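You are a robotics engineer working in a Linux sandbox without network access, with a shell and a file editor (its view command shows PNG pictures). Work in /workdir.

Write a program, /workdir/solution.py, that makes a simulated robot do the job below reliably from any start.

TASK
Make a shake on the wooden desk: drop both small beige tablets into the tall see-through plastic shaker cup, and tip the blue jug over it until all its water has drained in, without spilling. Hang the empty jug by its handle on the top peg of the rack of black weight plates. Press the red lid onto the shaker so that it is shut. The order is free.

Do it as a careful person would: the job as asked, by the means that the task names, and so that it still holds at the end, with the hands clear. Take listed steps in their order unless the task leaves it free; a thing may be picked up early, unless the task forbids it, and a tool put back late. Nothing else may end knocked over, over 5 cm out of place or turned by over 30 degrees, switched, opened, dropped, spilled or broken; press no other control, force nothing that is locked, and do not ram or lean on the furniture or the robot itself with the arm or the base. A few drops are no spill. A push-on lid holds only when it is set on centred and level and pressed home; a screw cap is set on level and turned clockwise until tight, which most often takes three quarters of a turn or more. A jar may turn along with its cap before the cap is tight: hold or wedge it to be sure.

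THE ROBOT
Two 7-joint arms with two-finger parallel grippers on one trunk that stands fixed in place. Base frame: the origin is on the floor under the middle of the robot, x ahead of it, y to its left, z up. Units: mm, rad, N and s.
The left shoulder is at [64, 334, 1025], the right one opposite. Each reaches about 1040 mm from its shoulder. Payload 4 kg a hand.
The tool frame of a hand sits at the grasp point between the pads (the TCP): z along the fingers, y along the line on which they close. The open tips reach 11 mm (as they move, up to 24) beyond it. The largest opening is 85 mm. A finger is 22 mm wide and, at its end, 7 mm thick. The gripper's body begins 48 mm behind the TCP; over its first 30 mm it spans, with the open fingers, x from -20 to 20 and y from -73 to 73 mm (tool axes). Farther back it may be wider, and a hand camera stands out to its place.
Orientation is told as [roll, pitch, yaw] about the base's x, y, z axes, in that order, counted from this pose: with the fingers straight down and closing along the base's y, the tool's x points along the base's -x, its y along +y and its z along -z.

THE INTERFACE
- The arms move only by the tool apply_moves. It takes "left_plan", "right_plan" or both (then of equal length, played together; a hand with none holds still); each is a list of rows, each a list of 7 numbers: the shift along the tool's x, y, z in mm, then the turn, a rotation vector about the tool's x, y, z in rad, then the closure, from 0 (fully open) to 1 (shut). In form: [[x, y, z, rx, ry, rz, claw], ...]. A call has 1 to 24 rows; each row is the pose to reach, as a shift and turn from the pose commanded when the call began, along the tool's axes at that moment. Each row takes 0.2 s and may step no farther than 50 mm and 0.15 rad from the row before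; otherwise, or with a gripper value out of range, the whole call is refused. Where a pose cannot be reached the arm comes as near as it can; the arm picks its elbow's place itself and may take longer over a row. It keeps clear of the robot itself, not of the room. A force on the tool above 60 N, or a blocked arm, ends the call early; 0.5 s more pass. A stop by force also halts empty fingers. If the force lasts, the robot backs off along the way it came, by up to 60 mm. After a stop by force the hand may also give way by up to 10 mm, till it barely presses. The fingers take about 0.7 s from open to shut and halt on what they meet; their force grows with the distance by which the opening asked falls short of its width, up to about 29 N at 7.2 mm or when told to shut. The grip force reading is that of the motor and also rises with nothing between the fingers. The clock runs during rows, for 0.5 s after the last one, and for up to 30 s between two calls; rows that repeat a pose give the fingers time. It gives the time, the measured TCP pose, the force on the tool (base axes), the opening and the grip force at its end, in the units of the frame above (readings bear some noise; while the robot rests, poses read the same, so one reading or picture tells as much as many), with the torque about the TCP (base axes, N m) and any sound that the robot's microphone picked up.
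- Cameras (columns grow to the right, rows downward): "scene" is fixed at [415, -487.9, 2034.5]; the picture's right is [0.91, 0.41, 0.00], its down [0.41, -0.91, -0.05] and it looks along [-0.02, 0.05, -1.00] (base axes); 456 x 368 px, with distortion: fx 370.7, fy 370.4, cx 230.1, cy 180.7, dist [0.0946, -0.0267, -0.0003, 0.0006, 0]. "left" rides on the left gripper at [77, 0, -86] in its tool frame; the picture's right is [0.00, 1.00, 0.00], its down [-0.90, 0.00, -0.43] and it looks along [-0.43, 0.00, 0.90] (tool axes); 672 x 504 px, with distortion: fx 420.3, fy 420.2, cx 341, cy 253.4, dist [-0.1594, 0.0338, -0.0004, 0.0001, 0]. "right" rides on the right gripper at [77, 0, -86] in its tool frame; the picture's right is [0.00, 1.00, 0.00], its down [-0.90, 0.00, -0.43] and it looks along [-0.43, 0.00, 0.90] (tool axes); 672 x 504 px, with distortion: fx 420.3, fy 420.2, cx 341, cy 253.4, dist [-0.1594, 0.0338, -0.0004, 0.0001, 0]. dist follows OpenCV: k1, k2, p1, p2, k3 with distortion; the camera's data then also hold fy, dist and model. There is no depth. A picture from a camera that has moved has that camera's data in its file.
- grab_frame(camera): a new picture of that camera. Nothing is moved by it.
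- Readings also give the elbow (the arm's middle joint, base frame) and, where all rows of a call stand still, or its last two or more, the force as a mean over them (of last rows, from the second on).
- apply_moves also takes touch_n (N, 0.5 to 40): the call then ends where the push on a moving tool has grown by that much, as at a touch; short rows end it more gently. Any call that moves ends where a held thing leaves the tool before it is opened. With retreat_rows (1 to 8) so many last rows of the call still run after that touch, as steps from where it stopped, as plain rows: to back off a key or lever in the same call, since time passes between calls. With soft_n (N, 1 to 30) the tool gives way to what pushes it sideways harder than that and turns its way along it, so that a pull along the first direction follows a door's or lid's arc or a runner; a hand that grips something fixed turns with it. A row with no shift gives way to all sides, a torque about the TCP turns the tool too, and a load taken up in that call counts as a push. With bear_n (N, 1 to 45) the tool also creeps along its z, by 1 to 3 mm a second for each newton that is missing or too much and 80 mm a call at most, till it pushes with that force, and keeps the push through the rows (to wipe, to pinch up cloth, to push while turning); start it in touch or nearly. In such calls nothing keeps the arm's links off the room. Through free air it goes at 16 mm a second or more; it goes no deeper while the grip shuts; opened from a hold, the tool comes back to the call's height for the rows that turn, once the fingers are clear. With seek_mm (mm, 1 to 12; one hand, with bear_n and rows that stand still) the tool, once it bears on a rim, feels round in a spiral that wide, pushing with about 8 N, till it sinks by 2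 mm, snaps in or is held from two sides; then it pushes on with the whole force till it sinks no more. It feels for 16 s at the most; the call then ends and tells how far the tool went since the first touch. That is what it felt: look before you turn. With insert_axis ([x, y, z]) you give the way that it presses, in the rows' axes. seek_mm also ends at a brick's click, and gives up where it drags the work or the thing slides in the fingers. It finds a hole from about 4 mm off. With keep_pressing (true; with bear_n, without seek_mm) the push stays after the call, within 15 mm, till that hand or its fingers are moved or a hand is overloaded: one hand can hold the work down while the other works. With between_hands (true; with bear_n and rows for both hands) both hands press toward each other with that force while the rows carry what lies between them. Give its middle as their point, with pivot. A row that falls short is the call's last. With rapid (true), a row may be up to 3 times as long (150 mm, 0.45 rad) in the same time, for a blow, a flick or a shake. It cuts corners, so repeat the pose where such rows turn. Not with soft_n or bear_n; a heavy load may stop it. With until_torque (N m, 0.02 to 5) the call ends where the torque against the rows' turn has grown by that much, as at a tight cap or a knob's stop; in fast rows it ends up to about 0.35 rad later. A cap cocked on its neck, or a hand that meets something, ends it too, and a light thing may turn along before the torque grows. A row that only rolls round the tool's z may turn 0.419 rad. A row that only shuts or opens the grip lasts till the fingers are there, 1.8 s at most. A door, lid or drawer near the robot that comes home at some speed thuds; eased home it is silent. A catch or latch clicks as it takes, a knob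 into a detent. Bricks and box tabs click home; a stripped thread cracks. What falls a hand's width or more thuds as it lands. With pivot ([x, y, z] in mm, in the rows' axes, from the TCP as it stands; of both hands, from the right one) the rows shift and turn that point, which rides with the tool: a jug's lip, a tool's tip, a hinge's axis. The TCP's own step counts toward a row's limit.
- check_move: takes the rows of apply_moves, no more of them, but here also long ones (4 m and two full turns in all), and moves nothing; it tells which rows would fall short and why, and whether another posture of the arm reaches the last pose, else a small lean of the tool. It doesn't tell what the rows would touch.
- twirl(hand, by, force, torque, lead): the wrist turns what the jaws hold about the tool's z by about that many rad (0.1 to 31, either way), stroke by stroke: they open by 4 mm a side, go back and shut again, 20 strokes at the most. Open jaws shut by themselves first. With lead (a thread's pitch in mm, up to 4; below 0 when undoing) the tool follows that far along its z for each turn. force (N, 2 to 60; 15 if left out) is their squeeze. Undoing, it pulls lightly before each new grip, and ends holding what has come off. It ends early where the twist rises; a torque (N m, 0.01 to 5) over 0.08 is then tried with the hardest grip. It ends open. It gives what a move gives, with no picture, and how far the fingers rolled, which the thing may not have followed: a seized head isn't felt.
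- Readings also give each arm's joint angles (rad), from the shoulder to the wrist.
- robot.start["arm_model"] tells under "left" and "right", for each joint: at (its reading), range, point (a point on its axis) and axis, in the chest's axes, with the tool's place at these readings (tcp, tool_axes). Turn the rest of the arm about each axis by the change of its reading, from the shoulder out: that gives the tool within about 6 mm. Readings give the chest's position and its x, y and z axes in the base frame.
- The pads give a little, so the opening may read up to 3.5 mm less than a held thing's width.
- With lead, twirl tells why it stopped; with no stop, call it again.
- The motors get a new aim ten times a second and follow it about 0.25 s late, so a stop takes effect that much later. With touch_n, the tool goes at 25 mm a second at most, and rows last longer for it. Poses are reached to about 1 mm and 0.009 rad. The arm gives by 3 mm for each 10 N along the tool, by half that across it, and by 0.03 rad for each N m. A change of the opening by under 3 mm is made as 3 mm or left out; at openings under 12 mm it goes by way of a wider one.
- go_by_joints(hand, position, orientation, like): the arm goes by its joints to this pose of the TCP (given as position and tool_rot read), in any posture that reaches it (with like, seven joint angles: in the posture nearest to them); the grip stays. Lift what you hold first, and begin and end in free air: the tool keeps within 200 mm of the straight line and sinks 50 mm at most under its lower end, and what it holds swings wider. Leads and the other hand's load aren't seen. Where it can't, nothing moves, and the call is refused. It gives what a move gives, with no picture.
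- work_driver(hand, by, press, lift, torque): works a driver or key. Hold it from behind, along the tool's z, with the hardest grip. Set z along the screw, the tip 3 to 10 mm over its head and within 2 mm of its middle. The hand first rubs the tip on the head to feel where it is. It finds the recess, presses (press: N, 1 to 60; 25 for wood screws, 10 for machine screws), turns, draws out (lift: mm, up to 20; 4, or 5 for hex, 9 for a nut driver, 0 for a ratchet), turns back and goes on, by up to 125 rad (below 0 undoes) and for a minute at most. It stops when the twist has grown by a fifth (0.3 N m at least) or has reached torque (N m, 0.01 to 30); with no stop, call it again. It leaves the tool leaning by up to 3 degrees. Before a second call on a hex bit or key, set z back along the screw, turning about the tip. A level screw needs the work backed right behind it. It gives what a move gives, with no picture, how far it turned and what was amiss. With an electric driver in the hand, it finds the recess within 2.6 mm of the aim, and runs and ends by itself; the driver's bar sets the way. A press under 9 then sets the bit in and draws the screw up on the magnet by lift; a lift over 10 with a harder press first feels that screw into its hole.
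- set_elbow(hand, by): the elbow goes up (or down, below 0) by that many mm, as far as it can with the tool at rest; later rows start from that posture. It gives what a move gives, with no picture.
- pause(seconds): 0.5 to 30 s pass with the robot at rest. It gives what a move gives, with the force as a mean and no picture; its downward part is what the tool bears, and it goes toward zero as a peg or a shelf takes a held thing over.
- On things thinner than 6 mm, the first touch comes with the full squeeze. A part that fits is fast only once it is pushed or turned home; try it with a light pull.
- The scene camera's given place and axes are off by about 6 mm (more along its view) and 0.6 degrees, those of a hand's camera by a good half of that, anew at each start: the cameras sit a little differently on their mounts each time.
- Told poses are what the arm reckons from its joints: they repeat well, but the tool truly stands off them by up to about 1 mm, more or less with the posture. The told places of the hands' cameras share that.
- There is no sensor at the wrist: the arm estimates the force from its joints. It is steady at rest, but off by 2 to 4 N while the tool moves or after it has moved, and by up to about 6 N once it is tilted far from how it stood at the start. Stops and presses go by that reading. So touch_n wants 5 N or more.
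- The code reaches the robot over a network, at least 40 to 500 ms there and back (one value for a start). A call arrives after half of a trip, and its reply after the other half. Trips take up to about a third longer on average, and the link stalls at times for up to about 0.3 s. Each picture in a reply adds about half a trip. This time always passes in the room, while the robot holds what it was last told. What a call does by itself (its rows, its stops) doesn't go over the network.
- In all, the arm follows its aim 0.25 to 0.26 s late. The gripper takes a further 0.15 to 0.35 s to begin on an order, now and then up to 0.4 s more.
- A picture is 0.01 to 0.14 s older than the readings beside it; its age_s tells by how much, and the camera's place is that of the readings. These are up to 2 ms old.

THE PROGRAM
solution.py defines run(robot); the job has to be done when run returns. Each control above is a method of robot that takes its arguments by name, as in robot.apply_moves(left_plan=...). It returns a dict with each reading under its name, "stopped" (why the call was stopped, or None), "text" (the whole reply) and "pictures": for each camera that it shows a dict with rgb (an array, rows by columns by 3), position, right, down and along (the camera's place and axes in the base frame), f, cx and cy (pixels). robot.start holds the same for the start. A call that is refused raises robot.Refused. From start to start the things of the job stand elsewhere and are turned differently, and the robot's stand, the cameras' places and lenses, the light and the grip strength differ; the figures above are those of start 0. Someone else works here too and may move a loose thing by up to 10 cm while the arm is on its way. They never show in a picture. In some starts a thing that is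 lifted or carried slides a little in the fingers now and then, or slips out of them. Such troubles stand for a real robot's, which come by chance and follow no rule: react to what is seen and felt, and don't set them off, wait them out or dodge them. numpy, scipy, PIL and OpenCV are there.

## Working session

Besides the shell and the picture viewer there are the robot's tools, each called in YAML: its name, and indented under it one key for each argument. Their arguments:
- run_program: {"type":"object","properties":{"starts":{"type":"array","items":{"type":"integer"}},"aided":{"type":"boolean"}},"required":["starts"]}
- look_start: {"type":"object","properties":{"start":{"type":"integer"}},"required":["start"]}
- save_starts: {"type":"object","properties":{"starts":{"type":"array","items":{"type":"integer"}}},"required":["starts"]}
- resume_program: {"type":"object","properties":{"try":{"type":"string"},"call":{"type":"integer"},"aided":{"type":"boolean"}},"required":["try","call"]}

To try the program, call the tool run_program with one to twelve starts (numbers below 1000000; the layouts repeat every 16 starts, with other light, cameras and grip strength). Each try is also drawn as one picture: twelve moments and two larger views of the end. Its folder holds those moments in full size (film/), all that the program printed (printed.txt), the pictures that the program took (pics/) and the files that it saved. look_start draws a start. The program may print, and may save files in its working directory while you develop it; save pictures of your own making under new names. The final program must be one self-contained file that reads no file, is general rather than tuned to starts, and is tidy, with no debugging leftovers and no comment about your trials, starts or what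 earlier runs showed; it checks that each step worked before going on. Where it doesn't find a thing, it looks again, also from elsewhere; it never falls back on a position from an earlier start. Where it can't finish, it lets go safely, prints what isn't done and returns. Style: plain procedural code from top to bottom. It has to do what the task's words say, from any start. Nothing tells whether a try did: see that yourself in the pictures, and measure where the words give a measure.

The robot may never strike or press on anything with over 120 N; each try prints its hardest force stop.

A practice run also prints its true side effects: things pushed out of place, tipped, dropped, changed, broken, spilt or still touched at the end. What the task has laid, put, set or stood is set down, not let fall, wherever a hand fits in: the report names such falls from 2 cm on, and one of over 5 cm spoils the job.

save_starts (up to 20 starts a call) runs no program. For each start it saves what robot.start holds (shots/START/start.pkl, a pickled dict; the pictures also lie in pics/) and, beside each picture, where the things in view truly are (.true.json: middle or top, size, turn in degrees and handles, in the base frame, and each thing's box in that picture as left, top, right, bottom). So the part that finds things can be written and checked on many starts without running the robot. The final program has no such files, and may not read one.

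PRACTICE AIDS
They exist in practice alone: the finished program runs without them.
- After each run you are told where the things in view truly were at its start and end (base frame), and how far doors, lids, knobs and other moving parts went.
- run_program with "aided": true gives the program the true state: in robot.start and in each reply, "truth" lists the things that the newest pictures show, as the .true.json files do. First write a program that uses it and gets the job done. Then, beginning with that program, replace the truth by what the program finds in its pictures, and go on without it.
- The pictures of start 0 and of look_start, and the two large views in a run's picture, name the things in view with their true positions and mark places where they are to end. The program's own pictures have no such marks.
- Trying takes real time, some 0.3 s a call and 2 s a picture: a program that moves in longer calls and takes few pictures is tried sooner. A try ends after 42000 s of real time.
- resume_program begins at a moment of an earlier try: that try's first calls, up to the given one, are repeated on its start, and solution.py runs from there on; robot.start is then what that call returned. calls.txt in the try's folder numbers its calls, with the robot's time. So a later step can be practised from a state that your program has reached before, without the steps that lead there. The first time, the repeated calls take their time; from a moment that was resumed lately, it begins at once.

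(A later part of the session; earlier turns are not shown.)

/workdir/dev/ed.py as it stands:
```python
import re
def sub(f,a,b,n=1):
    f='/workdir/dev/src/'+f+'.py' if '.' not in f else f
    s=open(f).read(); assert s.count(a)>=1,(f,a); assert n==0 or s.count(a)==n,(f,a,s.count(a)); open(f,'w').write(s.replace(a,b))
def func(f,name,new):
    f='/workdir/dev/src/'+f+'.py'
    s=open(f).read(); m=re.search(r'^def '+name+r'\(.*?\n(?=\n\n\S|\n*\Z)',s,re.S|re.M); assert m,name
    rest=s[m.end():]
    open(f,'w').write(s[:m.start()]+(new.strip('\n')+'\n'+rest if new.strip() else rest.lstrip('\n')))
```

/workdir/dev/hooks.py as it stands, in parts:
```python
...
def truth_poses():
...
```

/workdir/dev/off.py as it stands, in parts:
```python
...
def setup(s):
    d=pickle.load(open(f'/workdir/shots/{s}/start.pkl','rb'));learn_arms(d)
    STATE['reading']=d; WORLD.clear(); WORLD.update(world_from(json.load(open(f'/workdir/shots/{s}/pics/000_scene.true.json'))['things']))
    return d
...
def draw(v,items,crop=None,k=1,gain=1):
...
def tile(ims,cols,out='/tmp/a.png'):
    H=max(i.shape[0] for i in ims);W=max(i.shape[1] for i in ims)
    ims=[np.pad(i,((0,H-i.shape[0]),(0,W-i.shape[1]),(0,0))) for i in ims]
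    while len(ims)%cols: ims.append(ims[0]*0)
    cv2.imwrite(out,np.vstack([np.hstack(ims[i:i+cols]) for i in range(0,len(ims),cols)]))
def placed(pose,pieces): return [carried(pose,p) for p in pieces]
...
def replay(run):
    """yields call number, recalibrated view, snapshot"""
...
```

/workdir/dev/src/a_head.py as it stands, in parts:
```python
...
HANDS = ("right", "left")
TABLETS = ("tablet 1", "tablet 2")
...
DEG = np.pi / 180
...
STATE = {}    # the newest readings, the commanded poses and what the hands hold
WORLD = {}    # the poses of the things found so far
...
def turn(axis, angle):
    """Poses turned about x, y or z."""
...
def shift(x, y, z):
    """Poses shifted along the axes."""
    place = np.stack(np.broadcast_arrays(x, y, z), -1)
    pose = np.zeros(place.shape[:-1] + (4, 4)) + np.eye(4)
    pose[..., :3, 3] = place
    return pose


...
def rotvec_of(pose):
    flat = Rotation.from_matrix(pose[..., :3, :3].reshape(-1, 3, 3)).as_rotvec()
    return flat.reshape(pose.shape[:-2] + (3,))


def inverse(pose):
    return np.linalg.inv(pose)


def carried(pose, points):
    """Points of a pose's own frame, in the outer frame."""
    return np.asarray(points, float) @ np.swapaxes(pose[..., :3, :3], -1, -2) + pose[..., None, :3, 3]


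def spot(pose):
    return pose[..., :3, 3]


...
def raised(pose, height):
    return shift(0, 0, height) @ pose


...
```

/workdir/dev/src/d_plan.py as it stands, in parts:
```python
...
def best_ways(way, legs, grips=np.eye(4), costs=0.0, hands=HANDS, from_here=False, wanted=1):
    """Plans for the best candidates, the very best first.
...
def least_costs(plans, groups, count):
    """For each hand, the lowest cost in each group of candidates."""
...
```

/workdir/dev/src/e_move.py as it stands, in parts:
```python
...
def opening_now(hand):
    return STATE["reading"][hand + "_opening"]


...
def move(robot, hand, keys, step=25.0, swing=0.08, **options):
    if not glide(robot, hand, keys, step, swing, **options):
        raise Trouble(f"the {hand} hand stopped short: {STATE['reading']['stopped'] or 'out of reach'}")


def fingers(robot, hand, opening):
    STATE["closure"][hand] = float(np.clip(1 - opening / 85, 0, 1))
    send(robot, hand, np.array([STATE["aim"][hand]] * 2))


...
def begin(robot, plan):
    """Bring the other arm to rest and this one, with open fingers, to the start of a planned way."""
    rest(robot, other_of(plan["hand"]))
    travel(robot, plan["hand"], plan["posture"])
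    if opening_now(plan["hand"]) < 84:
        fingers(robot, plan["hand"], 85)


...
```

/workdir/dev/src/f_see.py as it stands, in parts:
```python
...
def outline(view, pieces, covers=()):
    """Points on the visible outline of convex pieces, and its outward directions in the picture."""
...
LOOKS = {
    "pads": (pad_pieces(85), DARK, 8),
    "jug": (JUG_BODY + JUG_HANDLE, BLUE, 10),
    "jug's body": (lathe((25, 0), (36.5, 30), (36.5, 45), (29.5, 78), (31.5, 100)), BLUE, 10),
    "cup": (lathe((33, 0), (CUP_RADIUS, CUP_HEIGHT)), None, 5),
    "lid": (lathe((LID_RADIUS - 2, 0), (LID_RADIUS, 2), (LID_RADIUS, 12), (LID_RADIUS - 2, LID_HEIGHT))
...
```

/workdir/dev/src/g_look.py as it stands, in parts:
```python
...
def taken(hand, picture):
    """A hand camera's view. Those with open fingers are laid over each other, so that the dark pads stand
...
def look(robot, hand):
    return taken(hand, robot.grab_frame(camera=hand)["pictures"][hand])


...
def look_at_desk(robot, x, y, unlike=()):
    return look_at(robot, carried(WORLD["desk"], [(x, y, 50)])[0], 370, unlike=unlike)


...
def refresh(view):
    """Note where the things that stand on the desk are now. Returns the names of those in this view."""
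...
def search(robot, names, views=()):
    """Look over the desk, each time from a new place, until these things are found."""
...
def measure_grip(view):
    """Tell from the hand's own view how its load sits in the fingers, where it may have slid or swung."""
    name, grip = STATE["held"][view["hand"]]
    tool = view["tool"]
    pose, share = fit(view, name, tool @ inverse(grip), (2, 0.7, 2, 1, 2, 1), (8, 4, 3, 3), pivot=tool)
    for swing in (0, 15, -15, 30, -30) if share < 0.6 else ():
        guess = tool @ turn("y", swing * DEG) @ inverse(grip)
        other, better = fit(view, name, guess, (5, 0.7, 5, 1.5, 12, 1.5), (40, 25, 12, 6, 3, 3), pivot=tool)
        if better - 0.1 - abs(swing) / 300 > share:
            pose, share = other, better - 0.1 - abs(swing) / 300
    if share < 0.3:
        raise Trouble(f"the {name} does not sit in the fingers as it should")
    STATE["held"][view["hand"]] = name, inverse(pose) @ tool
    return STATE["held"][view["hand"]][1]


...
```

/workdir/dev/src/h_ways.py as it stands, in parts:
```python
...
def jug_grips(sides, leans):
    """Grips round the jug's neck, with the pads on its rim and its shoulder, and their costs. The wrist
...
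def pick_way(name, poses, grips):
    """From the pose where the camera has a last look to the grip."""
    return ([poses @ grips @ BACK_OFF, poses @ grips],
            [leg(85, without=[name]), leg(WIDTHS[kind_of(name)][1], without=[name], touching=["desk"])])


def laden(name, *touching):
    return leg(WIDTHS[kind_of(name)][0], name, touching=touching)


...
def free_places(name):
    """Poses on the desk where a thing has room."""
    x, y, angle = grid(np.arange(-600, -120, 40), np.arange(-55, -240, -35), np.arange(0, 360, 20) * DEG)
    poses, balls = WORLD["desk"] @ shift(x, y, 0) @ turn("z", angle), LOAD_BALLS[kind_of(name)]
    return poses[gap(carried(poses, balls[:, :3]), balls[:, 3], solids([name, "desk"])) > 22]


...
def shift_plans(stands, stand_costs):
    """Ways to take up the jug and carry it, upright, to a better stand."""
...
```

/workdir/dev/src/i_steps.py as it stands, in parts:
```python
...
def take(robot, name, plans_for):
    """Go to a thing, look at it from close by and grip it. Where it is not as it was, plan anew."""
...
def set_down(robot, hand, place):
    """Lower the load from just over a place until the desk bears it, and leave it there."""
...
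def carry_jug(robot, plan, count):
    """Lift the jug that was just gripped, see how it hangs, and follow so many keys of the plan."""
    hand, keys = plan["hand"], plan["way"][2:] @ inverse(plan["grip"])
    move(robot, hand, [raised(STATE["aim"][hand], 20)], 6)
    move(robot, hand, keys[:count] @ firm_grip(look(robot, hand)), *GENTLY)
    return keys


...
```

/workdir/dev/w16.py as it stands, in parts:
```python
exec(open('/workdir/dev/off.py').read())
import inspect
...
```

View /tmp/a.png

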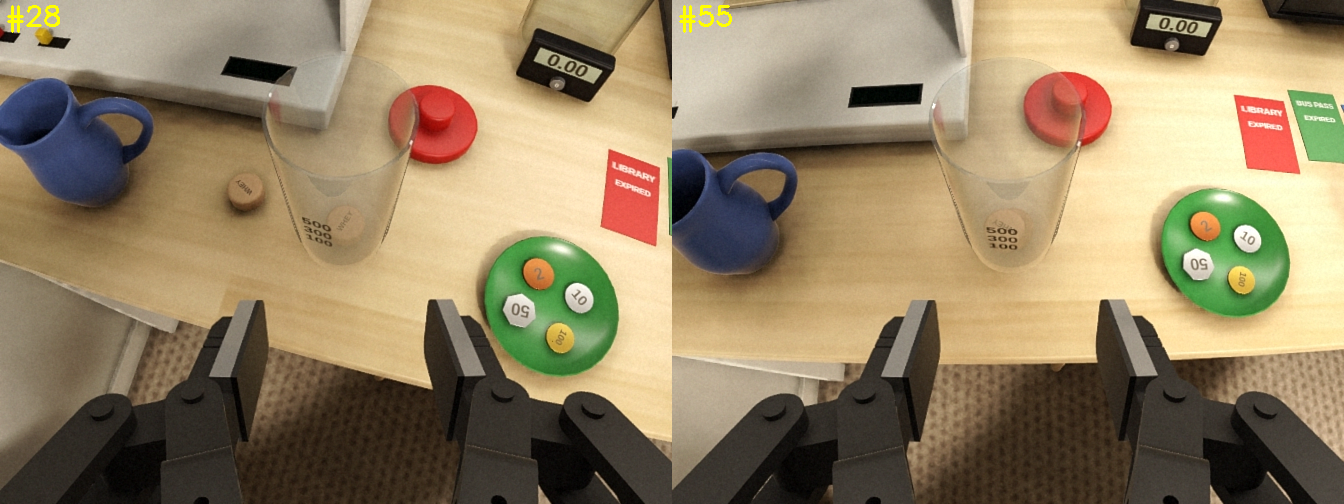

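```bash
cd /workdir; python3 - <<'E'
exec(open('/workdir/dev/off.py').read())
setup(7); print(repr(WORLD['desk'].round(4).tolist())); print(repr(WORLD['rack'].round(4).tolist()))
E
cat > dev/griptest.py <<'E'
def seen_truth(robot,h):
    look(robot,h); return truth_poses().get('jug')
def jug_pose(t): return shift(*t['centre'][:2],780)@turn('z',t['yaw']*DEG)@shift(-18.5,0,0)
def make_shake(robot):
    peg=[x for x in robot.start['truth'] if 'peg' in x['name']][0]
    F=shift(*peg['top'])@turn('z',(peg['yaw']+90)*DEG)
    WORLD['desk']=F@shift(190,-518,-352); WORLD['rack']=F@shift(-75,0,-12.5)
    for h in HANDS: taken(h,robot.start['pictures'][h])
    refresh(look_at_desk(robot,-400,-100)); search(robot,['cup','jug'])
    def ways(jug,g):
        up=raised(jug,150)@shift(0,0,60)
        tl=[up@turn('y',-a*DEG)@shift(0,0,-60)@g for a in (0,35,45,50,54,57)]
        w,l=pick_way('jug',jug,g); return w+tl,l+[laden('jug','desk',*TABLETS)]+[laden('jug')]*5
    stands=free_places('jug'); G=jug_grips([0],[0,15,30,45])[0]; tot=0
    for g in G: tot=tot+least_costs(best_ways(*ways(stands,g),g,0.,['right'],wanted=300),range(len(stands)),len(stands))['right']
    print('stands',np.isfinite(tot).sum(),tot.min()); costs=np.minimum(tot,60)
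    plan = take(robot, "jug", lambda: shift_plans(stands, costs)); place=carry_jug(robot, plan, 4)[4]
    set_down(robot, plan["hand"], place)
    for side,lean,dz,dx in CONFIGS:
        g=shift(dx,0,dz)@jug_grips([side],[lean])[0][0]
        P=best_ways(*ways(WORLD['jug'],g),g,0.,['right'])
        if not P: print('CONFIG',side,lean,dz,dx,'no way'); continue
        begin(robot,P[0]); h='right'; refresh(look(robot,h))
        move(robot,h,[WORLD['jug']@g@shift(0,0,-25)],15)
        J=fit(look(robot,h),'jug',WORLD['jug'],(2,2,1.5,0,0,3))[0]; print('   fitted',spot(inverse(WORLD['jug'])@J))
        move(robot,h,[J@g],8); fingers(robot,h,0); STATE['held'][h]='jug',g; STATE['standing'].discard('jug')
        op=opening_now(h); out=[]
        for a,key in zip((0,35,45,50,54,57),ways(J,g)[0][2:]):
            move(robot,h,[key],15,0.05)
            if a in (0,45,54,57):
                t=seen_truth(robot,h); out.append((a,t['tilt'],opening_now(h),np.round(STATE['reading'][h+'_moment'],2).tolist()))
                if a-t['tilt']>8: break
        print('CONFIG',side,lean,dz,dx,op,STATE['reading'][h+'_grip_force'],out)
        for _ in range(2):
            g=measure_grip(look(robot,h)); move(robot,h,[raised(place,100)@g],15,0.06)
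        set_down(robot,h,place)
CONFIGS=[(0,45,0,0),(0,45,2,0),(0,45,-3,0),(0,30,0,0),(0,30,3,0),(0,30,-3,0),(0,15,0,0),(0,15,3,0),(0,15,-3,0),(0,0,0,0),(0,15,6,0),(0,15,-6,0)]
E
python3 - <<'E'
exec(open('/workdir/dev/ed.py').read())
sub('g_look','''    for swing in (0, 15, -15, 30, -30) if share < 0.6 else ():
        guess = tool @ turn("y", swing * DEG) @ inverse(grip)
''','''    rim = shift(*carried(inverse(grip), [(0, 0, 95 if name == "jug" else 25)])[0])
    for swing in (0, 14, -14, 28, -28, 42, -42) if share < 0.55 else ():
        guess = tool @ rim @ turn("y", swing * DEG) @ inverse(grip @ rim)
''')
sub('g_look','''        if better - 0.1 - abs(swing) / 300 > share:
            pose, share = other, better - 0.1 - abs(swing) / 300''','''        if better - 0.1 - abs(swing) / 500 > share:
            pose, share = other, better - 0.1 - abs(swing) / 500''')
E
cat > dev/w17.py <<'E'
exec(open('/workdir/dev/off.py').read())
_fit=fit; L=[]
def fit(*a,**k):
    r=_fit(*a,**k); L.append(round(float(r[1]),2)); return r
ims=[]
for k,v,s,old in replay(sys.argv[1]):
    if str(k) in sys.argv[2:]:
        L.clear(); g0=STATE['held'][s['cam']][1]
        try: g=measure_grip(v)
        except Trouble as e: print(e); g=g0
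        d=inverse(g)@g0; print(k,L,spot(d),rotvec_of(d)/DEG)
        ims.append(draw(v,[(outline(v,placed(v['tool']@inverse(g),LOOKS['jug'][0]))[0],(0,255,0))],(150,150,650,584),1.3))
tile(ims,2)
E
OMP_NUM_THREADS=1 python3 dev/w17.py 015_start39 88 94 2>&1 | tail
```

```text
[[0.7071, -0.7071, 0.0, 963.6316], [0.7071, 0.7071, 0.0, 203.069], [0.0, 0.0, 1.0, 780.0], [0.0, 0.0, 0.0, 1.0]]
[[0.7071, -0.7071, 0.0, 409.967], [0.7071, 0.7071, 0.0, 381.967], [0.0, 0.0, 1.0, 1119.5], [0.0, 0.0, 0.0, 1.0]]
88 [0.21, 0.23, 0.59, 0.19, 0.27, 0.17, 0.59, 0.16] [5.42 0.36 3.27] [-1.82 41.37 -0.8 ]
94 [0.17, 0.64, 0.32, 0.32, 0.52, 0.21, 0.66, 0.24] [-0.94  0.32  5.59] [-2.28 29.27 -1.05]
```

```bash
cd /workdir; cat dev/src/*.py dev/griptest.py dev/hooks.py | sed 's/s.t>800/s.t>1500/' > solution.py
```

```text
(no output)
```

run_program:
  starts: [39]
  aided: true

```text
start 39: the program ran to its end; ended at 47 s after 26 calls; force stops 0; side effects: none; picture: runs/016_start39/film.png
truly, at the start (base frame, mm): whey tablet middle [749.0, -173.0, 788.0], turned 15.0 degrees; shaker top [680.0, -225.0, 788.0], turned -141.0 degrees; whey tablet middle [953.0, 154.0, 788.0], turned -21.0 degrees; milk jug middle [829.0, -80.0, 830.0], turned -108.0 degrees; shaker cup middle [680.0, -225.0, 855.0], turned -141.0 degrees; plate tree top peg top [463.0, 435.0, 1132.0], turned -45.0 degrees; weight plate middle [493.0, 464.0, 1117.0], turned -45.0 degrees; weight plate middle [511.0, 483.0, 1117.0], turned -45.0 degrees
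truly, at the end (base frame, mm): whey tablet middle [749.0, -173.0, 788.0], turned 15.0 degrees; shaker top [680.0, -225.0, 788.0], turned -141.0 degrees; whey tablet middle [953.0, 154.0, 788.0], turned -21.0 degrees; milk jug middle [775.0, -79.0, 830.0], turned -95.0 degrees; shaker cup middle [680.0, -225.0, 855.0], turned -141.0 degrees; plate tree top peg top [463.0, 435.0, 1132.0], turned -45.0 degrees; spray booth lamp switch middle [1010.0, -65.0, 818.0], slid to 0.0 (shut 0.0, open 16.0); weight plate middle [493.0, 464.0, 1117.0], turned -45.0 degrees; shaker lid middle [728.0, -347.0, 796.0], turned 45.0 degrees; weight plate middle [511.0, 483.0, 1117.0], turned -45.0 degrees; fifty pence coin middle [554.0, -308.0, 785.0], turned 45.0 degrees; spray booth fan switch middle [1059.0, -16.0, 818.0], slid to 0.0 (shut 0.0, open 16.0); two pence coin middle [569.0, -340.0, 785.0], turned -105.0 degrees; model castle wall middle [1061.0, -255.0, 870.0], turned -135.0 degrees; coin dish middle [544.0, -332.0, 787.0], turned 45.0 degrees; pound coin middle [520.0, -323.0, 785.0], turned 115.0 degrees
truly, parts that move: coin counter zero button slides from 0 (shut) to 2 (open) mm: -0 at the start, -0 to -0 on the way, -0 at the end; spray booth lamp switch slides from 0 (shut) to 16 (open) mm: 0 at the start, 0 to 0 on the way, 0 at the end; spray booth fan switch slides from 0 (shut) to 16 (open) mm: 0 at the start, 0 to 0 on the way, 0 at the end
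.4 -103.1  162.4] op85.2/0.1 F[0.7 0.1 0.7] slack0.72  
#10 24.1 apply r rows10 touch desk[-298.8 -100.4  119.1] op85.2/0.1 F[ 0.3 -0.1  1.6] slack0.65  
#11 look right 0.83 [ 5.5 -0.1 -3.6] 
      fit jug 0.86 [-1.1 -0.3 -1.6] [0.  0.  0.3]
#12 26.7 apply r rows8 touch desk[-282.1  -98.8   88.7] op85.2/0.0 F[-0.2 -0.4  1.5] slack0.59  
#13 look right 0.83 [ 5.5 -0.1 -3.6] 
      fit jug 0.85 [-1.1 -0.4 -1.8] [0.  0.  0.2]
#14 29.1 apply r rows2  desk[-282.1  -98.5   88.8] op61.7/22.0 F[-1.  -0.3  1.2] slack0.59  
#15 31.1 apply r rows7  desk[-282.5  -99.   108.5] op61.7/22.2 F[ 0.5  0.9 -2.1] slack0.56  
#16 look right 0.83 [ 5.5 -0.1 -3.6] ('jug', [830.0, -81.0, 850.0], -108.0, 0)
    grip change [-0.  -0.1  2.2] [ 0.2 -0.3 -0.2] tilt 0.4 [0.81]
#17 33.6 apply r rows9  desk[-321.4  -55.7  125.3] op61.7/22.0 F[ 1.2  0.8 -2.8] slack0.77  
  -- set_down ['right'] t=34
#18 35.0 apply r rows4  desk[-321.5  -55.8  125.5] op61.7/22.0 F[ 1.1  0.7 -2.6] slack0.77  
#19 look right 0.83 [ 5.5 -0.1 -3.6] ('jug', [775.0, -79.0, 867.0], -95.0, 0)
    grip change [ 0.1 -0.  -0. ] [ 0.2  0.1 -0. ] tilt 0.4 [0.82]
#20 36.7 apply r rows5  desk[-322.3  -55.5  110.7] op61.7/22.3 F[ 0.6  0.3 -3.2] slack0.81  
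#21 look right 0.83 [ 5.5 -0.1 -3.6] ('jug', [774.0, -79.0, 852.0], -95.0, 0)
    grip change [ 0. -0. -0.] [-0.   0.1  0. ] tilt 0.2 [0.77]
#22 38.8 apply r rows7 touch desk[-322.7  -56.    96.1] op61.7/21.6 F[ 1.3  0.1 -1.5] slack0.83  
#23 42.0 apply r rows15 touch desk[-321.9  -56.    89.1] op61.7/21.3 F[ 0.4 -1.5  0.2] slack0.83 stopped in row 13 (right hand): the force on the tool changed by as much as was asked; the commanded pose now  
#24 43.5 apply r rows2  desk[-321.9  -56.    89.2] op85.2/0.1 F[-0.1 -1.4  1.7] slack0.83  
#25 46.5 apply r rows12  desk[-362.8  -70.2  162.6] op85.2/0.0 F[ 0.6 -0.3  0. ] slack0.89  
#26 look right 0.83 [ 5.5 -0.1 -3.6] 
    seen: jug [-319.3  -54.7] err[-0.1 -0.8 -0. ] moved0.8 | tablet 1 [-418.6 -114.9] err[-0.2 -1.2] moved0.9   scores [0.29, 0.82, 0.0]
CONFIG 0 45 0 0 no way
CONFIG 0 45 2 0 no way
CONFIG 0 45 -3 0 no way
CONFIG 0 30 0 0 no way
CONFIG 0 30 3 0 no way
CONFIG 0 30 -3 0 no way
CONFIG 0 15 0 0 no way
CONFIG 0 15 3 0 no way
CONFIG 0 15 -3 0 no way
CONFIG 0 0 0 0 no way
CONFIG 0 15 6 0 no way
CONFIG 0 15 -6 0 no way
not done: dropping the first tablet in
not done: dropping the second tablet in
not done: pouring the water in
not done: hanging the jug up
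not done: pressing the lid on
END [] t=46 calls 26 pics 8 cpu 4
```

```bash
cd /workdir; grep "CONFIG\|fitted\|stands\|Trace\|Error\|END" runs/016_start39/printed.txt | cut -c1-260
```

```text
stands 0 inf
CONFIG 0 45 0 0 no way
CONFIG 0 45 2 0 no way
CONFIG 0 45 -3 0 no way
CONFIG 0 30 0 0 no way
CONFIG 0 30 3 0 no way
CONFIG 0 30 -3 0 no way
CONFIG 0 15 0 0 no way
CONFIG 0 15 3 0 no way
CONFIG 0 15 -3 0 no way
CONFIG 0 0 0 0 no way
CONFIG 0 15 6 0 no way
CONFIG 0 15 -6 0 no way
END [] t=46 calls 26 pics 8 cpu 4
```

```bash
cd /workdir; ls; ls dev dev/src runs; wc -l dev/src/*.py; cat dev/src/a_head.py dev/src/b_kin.py dev/src/c_space.py
```

```text
dev
pics
runs
shots
solution.py
start0
tab.py
tab2.py
dev:
base.py
e1.py
e2.py
e3.py
ed.py
griptest.py
hooks.py
k0.py
k1.py
kin.py
lidtest.py
m1.py
m2.py
m3.py
mock.py
o1.py
o2.py
o3.py
o4.py
off.py
pics.py
sheet.py
src
t1.py
t2.py
util.py
v1.py
v2.py
v3.py
v4.py
v5.py
v6.py
v7.py
vis.py
w1.py
w10.py
w11.py
w12.py
w13.py
w14.py
w15.py
w16.py
w17.py
w2.py
w3.py
w4.py
w5.py
w6.py
w7.py
w8.py
w9.py

dev/src:
a_head.py
b_kin.py
c_space.py
d_plan.py
e_move.py
f_see.py
g_look.py
h_ways.py
i_steps.py

runs:
002_start1
003_start8
004_start12
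005_start12
006_start3
007_start16
007_start18
007_start20
007_start21
007_start22
007_start25
007_start27
007_start28
008_start0
008_start13
009_start13
010_start0
011_start0
012_start6
013_start2
014_start13
014_start2
015_start37
015_start38
015_start39
015_start43
016_start39
  138 dev/src/a_head.py
   83 dev/src/b_kin.py
  166 dev/src/c_space.py
  105 dev/src/d_plan.py
  167 dev/src/e_move.py
  398 dev/src/f_see.py
  121 dev/src/g_look.py
  209 dev/src/h_ways.py
  374 dev/src/i_steps.py
 1761 total
"""Make a shake: pour the jug into the shaker, hang the jug up, drop both tablets in, press the lid on.

Lengths are in mm and poses are 4 x 4 matrices in the base frame. The program finds the desk, the rack
and the loose things in its pictures, and chooses hand, grip and posture for each step by testing many
candidates against the arms' reach and a model of the furniture.
"""
import itertools

import cv2
import numpy as np
from scipy.optimize import least_squares
from scipy.sparse.csgraph import dijkstra
from scipy.spatial.transform import Rotation

HANDS = ("right", "left")
TABLETS = ("tablet 1", "tablet 2")
JOB = {"tablet 1": "dropping the first tablet in", "tablet 2": "dropping the second tablet in",
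       "pour": "pouring the water in", "hang": "hanging the jug up", "lid": "pressing the lid on"}
DEG = np.pi / 180

# Shapes. Each thing's frame stands in the middle of its foot; the jug's x points to its handle.
CUP_RADIUS, CUP_HEIGHT = 37.0, 150.0
TABLET_RADIUS, TABLET_HEIGHT = 15.0, 16.0
LID_RADIUS, LID_HEIGHT, KNOB_RADIUS, KNOB_TOP = 39.5, 14.0, 15.5, 32.0
JUG_LIP = np.array([-38.0, 0.0, 100.0])
JUG_HOLE = np.array([49.5, 0.0, 65.0])
HANDLE_PATH = np.array([(29, 85), (40.1, 87.8), (52.1, 88.1), (63.5, 82.6), (70, 73.1), (71.7, 63.4), (67.5, 52.6),
                        (59.9, 41.9), (49.5, 32.6), (34.8, 26.5)])
PEG_RADIUS, PEG_FREE, PLATE_RADIUS = 12.5, 110.0, 65.0
DESK_HEIGHT, DESK_THICKNESS, PEG_HEIGHT = 780.0, 30.0, 1119.5
CAMERA_PLACE = np.array([77.0, 0.0, -86.0])

# The part of the desk that is searched, in the desk's frame.
MAP_STEP = 1.25
MAP_X, MAP_Y = np.arange(-800, 40, MAP_STEP), np.arange(-370, 60, MAP_STEP)

ARM = {}      # each arm's dimensions and joint ranges
STATE = {}    # the newest readings, the commanded poses and what the hands hold
WORLD = {}    # the poses of the things found so far


class Trouble(Exception):
    """A step did not work."""


# ---------------------------------------------------------------- geometry

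def unit(v):
    v = np.asarray(v, float)
    return v / np.linalg.norm(v, axis=-1, keepdims=True)


def wrap(angle):
    return (angle + np.pi) % (2 * np.pi) - np.pi


def grid(*axes):
    """All combinations of the given values, as one flat array for each."""
    return [g.ravel() for g in np.meshgrid(*axes, indexing="ij")]


def turn(axis, angle):
    """Poses turned about x, y or z."""
    k = "xyz".index(axis)
    i, j = (k + 1) % 3, (k + 2) % 3
    pose = np.zeros(np.shape(angle) + (4, 4))
    pose[..., k, k] = pose[..., 3, 3] = 1
    pose[..., i, i] = pose[..., j, j] = np.cos(angle)
    pose[..., j, i] = np.sin(angle)
    pose[..., i, j] = -pose[..., j, i]
    return pose


def shift(x, y, z):
    """Poses shifted along the axes."""
    place = np.stack(np.broadcast_arrays(x, y, z), -1)
    pose = np.zeros(place.shape[:-1] + (4, 4)) + np.eye(4)
    pose[..., :3, 3] = place
    return pose


def pose_of(place, rotvec=(0, 0, 0)):
    pose = shift(*place)
    pose[:3, :3] = Rotation.from_rotvec(rotvec).as_matrix()
    return pose


def rotvec_of(pose):
    flat = Rotation.from_matrix(pose[..., :3, :3].reshape(-1, 3, 3)).as_rotvec()
    return flat.reshape(pose.shape[:-2] + (3,))


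def inverse(pose):
    return np.linalg.inv(pose)


def carried(pose, points):
    """Points of a pose's own frame, in the outer frame."""
    return np.asarray(points, float) @ np.swapaxes(pose[..., :3, :3], -1, -2) + pose[..., None, :3, 3]


def spot(pose):
    return pose[..., :3, 3]


def heading(pose):
    return np.arctan2(pose[..., 1, 0], pose[..., 0, 0])


def apart(first, second):
    return np.linalg.norm(spot(first) - spot(second), axis=-1)


def raised(pose, height):
    return shift(0, 0, height) @ pose


def between(first, last, step, swing):
    """Evenly spaced poses after the first up to the last, along a new leading axis."""
    change = inverse(first) @ last
    move, twist = spot(change), rotvec_of(change)
    count = max(1, int(np.ceil(max(np.linalg.norm(move, axis=-1).max() / step,
                                   np.linalg.norm(twist, axis=-1).max() / swing))))
    share = (np.arange(1, count + 1) / count).reshape((-1,) + (1,) * move.ndim)
    parts = shift(*np.moveaxis(share * move, -1, 0))
    parts[..., :3, :3] = Rotation.from_rotvec((share * twist).reshape(-1, 3)).as_matrix().reshape(
        parts.shape[:-2] + (3, 3))
    return first @ parts


DOWN = np.diag([-1.0, 1.0, -1.0, 1.0])


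def leaning(side, lean):
    """Tool poses that point down while the wrist leans toward a side, with the camera on top."""
    return turn("z", side) @ turn("y", lean) @ DOWN


# ---------------------------------------------------------------- the arms' kinematics

def learn_arms(start):
    """Unbend each arm's model to read off its link lengths."""
    for hand in HANDS:
        model = start["arm_model"][hand]
        pose, points, signs = np.eye(4), [], []
        for angle, point, axis in zip(model["at"], np.array(model["point"]), unit(model["axis"])):
            points.append(carried(pose, [point])[0])
            signs.append(np.sign((pose[:3, :3] @ axis).sum()))
            pose = pose @ pose_of(point, -angle * axis) @ shift(*-point)
        tool = np.eye(4)
        tool[:3, :3] = np.round(pose[:3, :3] @ np.transpose(model["tool_axes"]))
        ARM[hand] = {
            "shoulder": np.add(start["chest position"], [points[0][0], points[0][1], points[1][2]]),
            "upper": np.array([0, points[2][1] - points[0][1], points[3][2] - points[1][2]]),
            "fore": np.array([0, points[5][1] - points[2][1], points[5][2] - points[3][2]]),
            "hand": carried(pose, [model["tcp"]])[0, 2] - points[5][2],
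            "tool": tool, "signs": np.array(signs), "range": np.transpose(model["range"])}


def forward(hand, joints):
    """The tool's pose, a point on each joint's axis and each axis."""
    arm = ARM[hand]
    angles = np.moveaxis(joints * arm["signs"], -1, 0)
    links = list(itertools.accumulate((turn(a, angle)[..., :3, :3] for a, angle in zip("zyzyzyz", angles)),
                                      np.matmul))
    elbow = arm["shoulder"] + links[1] @ arm["upper"]
    wrist = elbow + links[3] @ arm["fore"]
    tool = shift(*np.moveaxis(wrist + links[6][..., 2] * arm["hand"], -1, 0))
    tool[..., :3, :3] = links[6] @ arm["tool"][:3, :3]
    points = np.stack([arm["shoulder"] + 0 * elbow] * 2 + [elbow] * 2 + [wrist] * 3, -2)
    axes = np.stack([link[..., 2 - j % 2] * arm["signs"][j] for j, link in enumerate(links)], -2)
    return tool, points, axes


def wrist_of(hand, tool):
    """The wrist's place, counted from the shoulder."""
    return spot(tool) - tool[..., :3, 2] * ARM[hand]["hand"] - ARM[hand]["shoulder"]


def joint_slack(hand, joints):
    """How far a posture is from its nearest joint limit."""
    low, high = ARM[hand]["range"]
    return np.minimum(joints - low, high - joints).min(-1)


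def postures(hand, tool):
    """Many postures for each tool pose; those out of reach hold NaN."""
    arm = ARM[hand]
    (_, a, upper), (_, b, fore) = arm["upper"], arm["fore"]
    t3, bend = grid(np.linspace(-2.4, 2.4, 17), [1, -1])
    wrist = wrist_of(hand, tool)[..., None, :]
    along, across = 2 * upper * fore, 2 * a * fore * np.sin(t3)
    rest = (wrist ** 2).sum(-1) - a * a - b * b - upper ** 2 - fore ** 2 - 2 * a * b * np.cos(t3)
    with np.errstate(invalid="ignore"):
        t4 = np.arctan2(across, along) + np.arccos(rest / np.hypot(along, across))
        vx = fore * np.sin(t4) * np.cos(t3) - b * np.sin(t3)
        vy = fore * np.sin(t4) * np.sin(t3) + b * np.cos(t3) + a
        out = np.sqrt(wrist[..., 0] ** 2 + wrist[..., 1] ** 2 - vy ** 2)
    t1 = np.arctan2(wrist[..., 1], wrist[..., 0]) - np.arctan2(vy, out)
    t2 = np.arctan2(out, wrist[..., 2]) - np.arctan2(vx, upper + fore * np.cos(t4))
    t3 = t3 + 0 * t1
    forearm = turn("z", t1) @ turn("y", t2) @ turn("z", t3) @ turn("y", t4)
    m = np.swapaxes(forearm, -1, -2)[..., :3, :3] @ (tool @ arm["tool"].T)[..., None, :3, :3]
    t5 = np.arctan2(bend * m[..., 1, 2], bend * m[..., 0, 2])
    t6 = bend * np.arccos(np.clip(m[..., 2, 2], -1, 1))
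    t7 = np.arctan2(bend * m[..., 2, 1], -bend * m[..., 2, 0])
    return wrap(np.stack([t1, t2, t3, t4, t5, t6, t7], -1) * arm["signs"])


def track(hand, joints, tool):
    """The posture at a nearby pose, reached with the least motion, and how far it falls short."""
    for _ in range(3):
        now, points, axes = forward(hand, joints)
        slope = np.concatenate([np.cross(axes, spot(now)[..., None, :] - points) / 300, axes], -1)
        error = np.concatenate([(spot(tool) - spot(now)) / 300,
                                np.cross(now[..., :3, :3], tool[..., :3, :3], axis=-2).sum(-1) / 2], -1)
        normal = np.swapaxes(slope, -1, -2) @ slope + 1e-4 * np.eye(6)
        joints = joints + (slope @ np.linalg.solve(normal, error[..., None]))[..., 0]
    return joints, 300 * np.linalg.norm(error, axis=-1)


# ---------------------------------------------------------------- free space

def block(name, frame, xs, ys, zs):
    sizes = np.array([xs, ys, zs], float)
    return name, frame @ shift(*sizes.mean(1)), (sizes[:, 1] - sizes[:, 0]) / 2, 0.0


def drum(name, frame, radius, low, high):
    return name, frame @ shift(0, 0, (low + high) / 2), np.array([0, 0, (high - low) / 2]), radius


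def solids(without=()):
    """Everything that stands in the arms' way. The desk's frame lies on its front corner by the wall,
    with x toward the wall and y off the desk; the rack's lies at the top peg's tip, with x along it."""
    base = np.eye(4)
    found = [block("robot", base, (-100, 160), (-430, 430), (0, 745)),
             drum("robot", shift(-30, 0, 0), 35, 700, 2000)]
    if "desk" in WORLD:
        desk = WORLD["desk"]
        found += [block("desk", desk, (-2000, 0), (-800, 0), (-800, 0)),
                  block("wall", desk, (15, 400), (-800, 1500), (-800, 1500)),
                  block("wall", desk, (-15, 400), (50, 700), (550, 1500)),
                  block("booth", desk, (-468, -50), (-800, -192), (0, 32)),
                  block("booth", desk, (-180, -70), (-240, -205), (0, 48)),
                  block("booth", desk, (-468, -50), (-800, -243), (0, 333)),
                  block("clutter", desk, (-2000, -468), (-800, -300), (0, 200)),
                  block("clutter", desk, (-2000, -800), (-800, -15), (0, 100)),
                  block("clutter", desk, (-2000, -960), (-800, 0), (0, 230)),
                  drum("clutter", desk @ shift(-667, -82, 0), 58, 0, 18),
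                  block("shelf", desk, (-2000, 0), (-800, -450), (560, 900))]
        if "rack" not in WORLD:
            found.append(block("rack", desk, (-270, 0), (150, 1000), (-800, 490)))
        if not all(name in WORLD for name in ("cup", "jug")):
            found.append(block("unknown", desk, (-1000, 0), (-300, 10), (0, CUP_HEIGHT)))
    if "rack" in WORLD:
        rack = WORLD["rack"]
        along = rack @ turn("y", np.pi / 2)
        found += [drum("peg", along, PEG_RADIUS, 0, PEG_FREE),
                  drum("rack", along, PLATE_RADIUS + 3, PEG_FREE, 150),
                  block("rack", rack, (148, 202), (-27, 27), (-1200, 135)),
                  block("rack", rack, (-2, 150), (-15, 15), (-1200, -205)),
                  block("rack", rack, (95, 150), (-85, 85), (-1200, -138)),
                  block("rack", rack, (50, 150), (-120, 120), (-1200, -340))]
    if "cup" in WORLD:
        found.append(drum("cup", WORLD["cup"], CUP_RADIUS + 1, 0, CUP_HEIGHT))
    if "lid" in WORLD:
        found += [drum("lid", WORLD["lid"], LID_RADIUS, 0, LID_HEIGHT),
                  drum("lid", WORLD["lid"], KNOB_RADIUS, 0, KNOB_TOP)]
    if "jug" in WORLD:
        found += [drum("jug", WORLD["jug"], 38, 0, 100), block("jug", WORLD["jug"], (0, 76), (-6, 6), (24, 92))]
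    found += [drum(name, WORLD[name], TABLET_RADIUS, 0, TABLET_HEIGHT) for name in TABLETS if name in WORLD]
    return [solid for solid in found if solid[0] not in without]


def gap(points, radii, bodies, far=80.0):
    """The least distance from each set of balls to the solids."""
    least = np.full(points.shape[:-2], far)
    if least.size == 0:
        return least
    cloud = points.reshape(-1, 3).T.astype(np.float32)
    middle = (cloud.max(1) + cloud.min(1)) / 2
    spread = cloud.max(1) - middle
    for _, frame, half, radius in bodies:
        back = inverse(frame).astype(np.float32)
        away = np.abs(carried(back, [middle])[0]) - np.abs(back[:3, :3]) @ spread - half - [radius, radius, 0]
        if away.max() > far + radii.max():
            continue
        local = np.abs(back[:3, :3] @ cloud + back[:3, 3:]) - half.astype(np.float32)[:, None]
        local = np.maximum(local, 0)
        side = np.maximum(np.sqrt(local[0] ** 2 + local[1] ** 2) - np.float32(radius), 0)
        distance = np.sqrt(side ** 2 + local[2] ** 2).reshape(points.shape[:-1])
        least = np.minimum(least, (distance - radii).min(-1))
    return least


def fingertip(opening):
    """How far the fingers' ends reach beyond the TCP."""
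    return np.sqrt(57.0 ** 2 - (opening / 2 - 5.5) ** 2) - 33


def hand_balls(opening):
    """Balls (x, y, z, radius) in the tool's frame that cover the pads, and the rest of the hand."""
    y, tip = opening / 2, fingertip(opening)
    corners = list(itertools.product((-1, 1), (-1, 1)))
    pads = [(4 * i, (y + 6) * j, tip - back, 8) for i, j in corners for back in (7, 20, 33)]
    rest = [(7 * i, out * j, z, 13) for i, j in corners
            for out, z in ((y + 18, tip - 52), (y / 2 + 39, tip - 72), (60, tip - 96))]
    rest += [(0, 18 * j, -70, 22) for j in (-1, 1)] + [(82, 7 * j, -97, 19) for j in (-1, 1)]
    rest += [(-32, 0, -100, 25)] + [(58, 30 * j, -156, 20) for j in (-1, 0, 1)]
    rest += [(0, 0, z, 44) for z in (-105, -145, -190, -235)] + [(0, 0, -275, 52), (0, 0, -310, 62)]
    return np.array(pads, float), np.array(rest, float)


def ring(radius, z, size, count=6):
    return [(radius * np.cos(a), radius * np.sin(a), z, size) for a in np.arange(count) * 2 * np.pi / count]


LOAD_BALLS = {
    "jug": np.array([(0, 0, 39, 39), (0, 0, 70, 32), (50, 0, 82, 11), (65, 0, 67, 11), (57, 0, 45, 11),
                     (-30, 0, 92, 9)] + ring(19, 10, 11) + ring(24, 92, 9)),
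    "lid": np.array(ring(31, 7, 9, 12) + [(0, 0, 17, 17)]),
    "tablet": np.array(ring(8, 8, 9)),
}


def arm_balls(hand, joints):
    """Balls that cover the upper arm and the forearm."""
    points = forward(hand, joints)[1]
    share = np.linspace(0.2, 1, 5)[:, None]
    shoulder, elbow, wrist = points[..., :1, :], points[..., 2:3, :], points[..., 4:5, :]
    balls = np.concatenate([shoulder + share * (elbow - shoulder), elbow + share * (wrist - elbow)], -2)
    return balls, np.array([58, 52, 52, 58, 70, 58, 50, 46, 50, 62], float)


def kind_of(name):
    return "tablet" if name in TABLETS else name


def other_of(hand):
    return HANDS[1 - HANDS.index(hand)]


def robot_gap(hand, points, radii, other_joints):
    """The least distance from each set of balls to the other arm."""
    other = other_of(hand)
    balls, sizes = arm_balls(other, other_joints)
    tool = forward(other, other_joints)[0]
    balls = np.vstack([balls, carried(tool, [(0, 0, -30), (25, 0, -110), (15, 0, -190)]),
                       ARM[other]["shoulder"] - [(0, 0, 0), (0, 0, 100), (0, 0, 200)]])
    sizes = np.concatenate([sizes, [80, 85, 70, 70, 60, 60]])
    square = (points ** 2).sum(-1)[..., None] - 2 * points @ balls.T + (balls ** 2).sum(-1)
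    return (np.sqrt(np.maximum(square, 0)) - sizes - radii[:, None]).min((-1, -2))


def leg(opening=85.0, load=None, without=(), touching=()):
    """What holds on a stretch of a way: the opening, the thing held, the solids that do not count
    at all, and those that the pads and the thing held may touch."""
    return {"opening": opening, "load": load, "without": [load, *without], "touching": touching}


def hand_gap(hand, tool, grip, stretch):
    """How clear the hand and its load are. The grip is the tool's pose in the load's frame."""
    pads, rest = hand_balls(stretch["opening"])
    column = drum("robot", shift(*ARM[hand]["shoulder"]), 85, -300, 70)
    bodies = solids(stretch["without"]) + [column]
    untouched = [solid for solid in bodies if solid[0] not in stretch["touching"]]
    least = np.minimum(gap(carried(tool, rest[:, :3]), rest[:, 3], bodies),
                       gap(carried(tool, pads[:, :3]), pads[:, 3], untouched))
    if stretch["load"]:
        balls = LOAD_BALLS[kind_of(stretch["load"])]
        least = np.minimum(least, gap(carried(tool @ inverse(grip), balls[:, :3]), balls[:, 3], untouched))
    return least


def arm_gap(hand, joints, stretch, other_joints):
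    """How clear the arm is of the room, of its own hand and of the other arm."""
    balls, sizes = arm_balls(hand, joints)
    room = gap(balls, sizes, solids(stretch["without"]))
    reach = 90 if stretch["load"] == "jug" else 0
    fist = carried(forward(hand, joints)[0], [(0, 0, reach / 2), (0, 0, -30), (25, 0, -110), (15, 0, -190)])
    own = np.linalg.norm(fist[..., :3, None, :] - balls[..., None, :4, :], axis=-1).min((-1, -2)) - 140
    sizes = np.concatenate([sizes, [reach, 80, 85, 70]])
    other = robot_gap(hand, np.concatenate([balls, fist], -2), sizes, other_joints) - 10
    return np.minimum(np.minimum(room, own), other)
```

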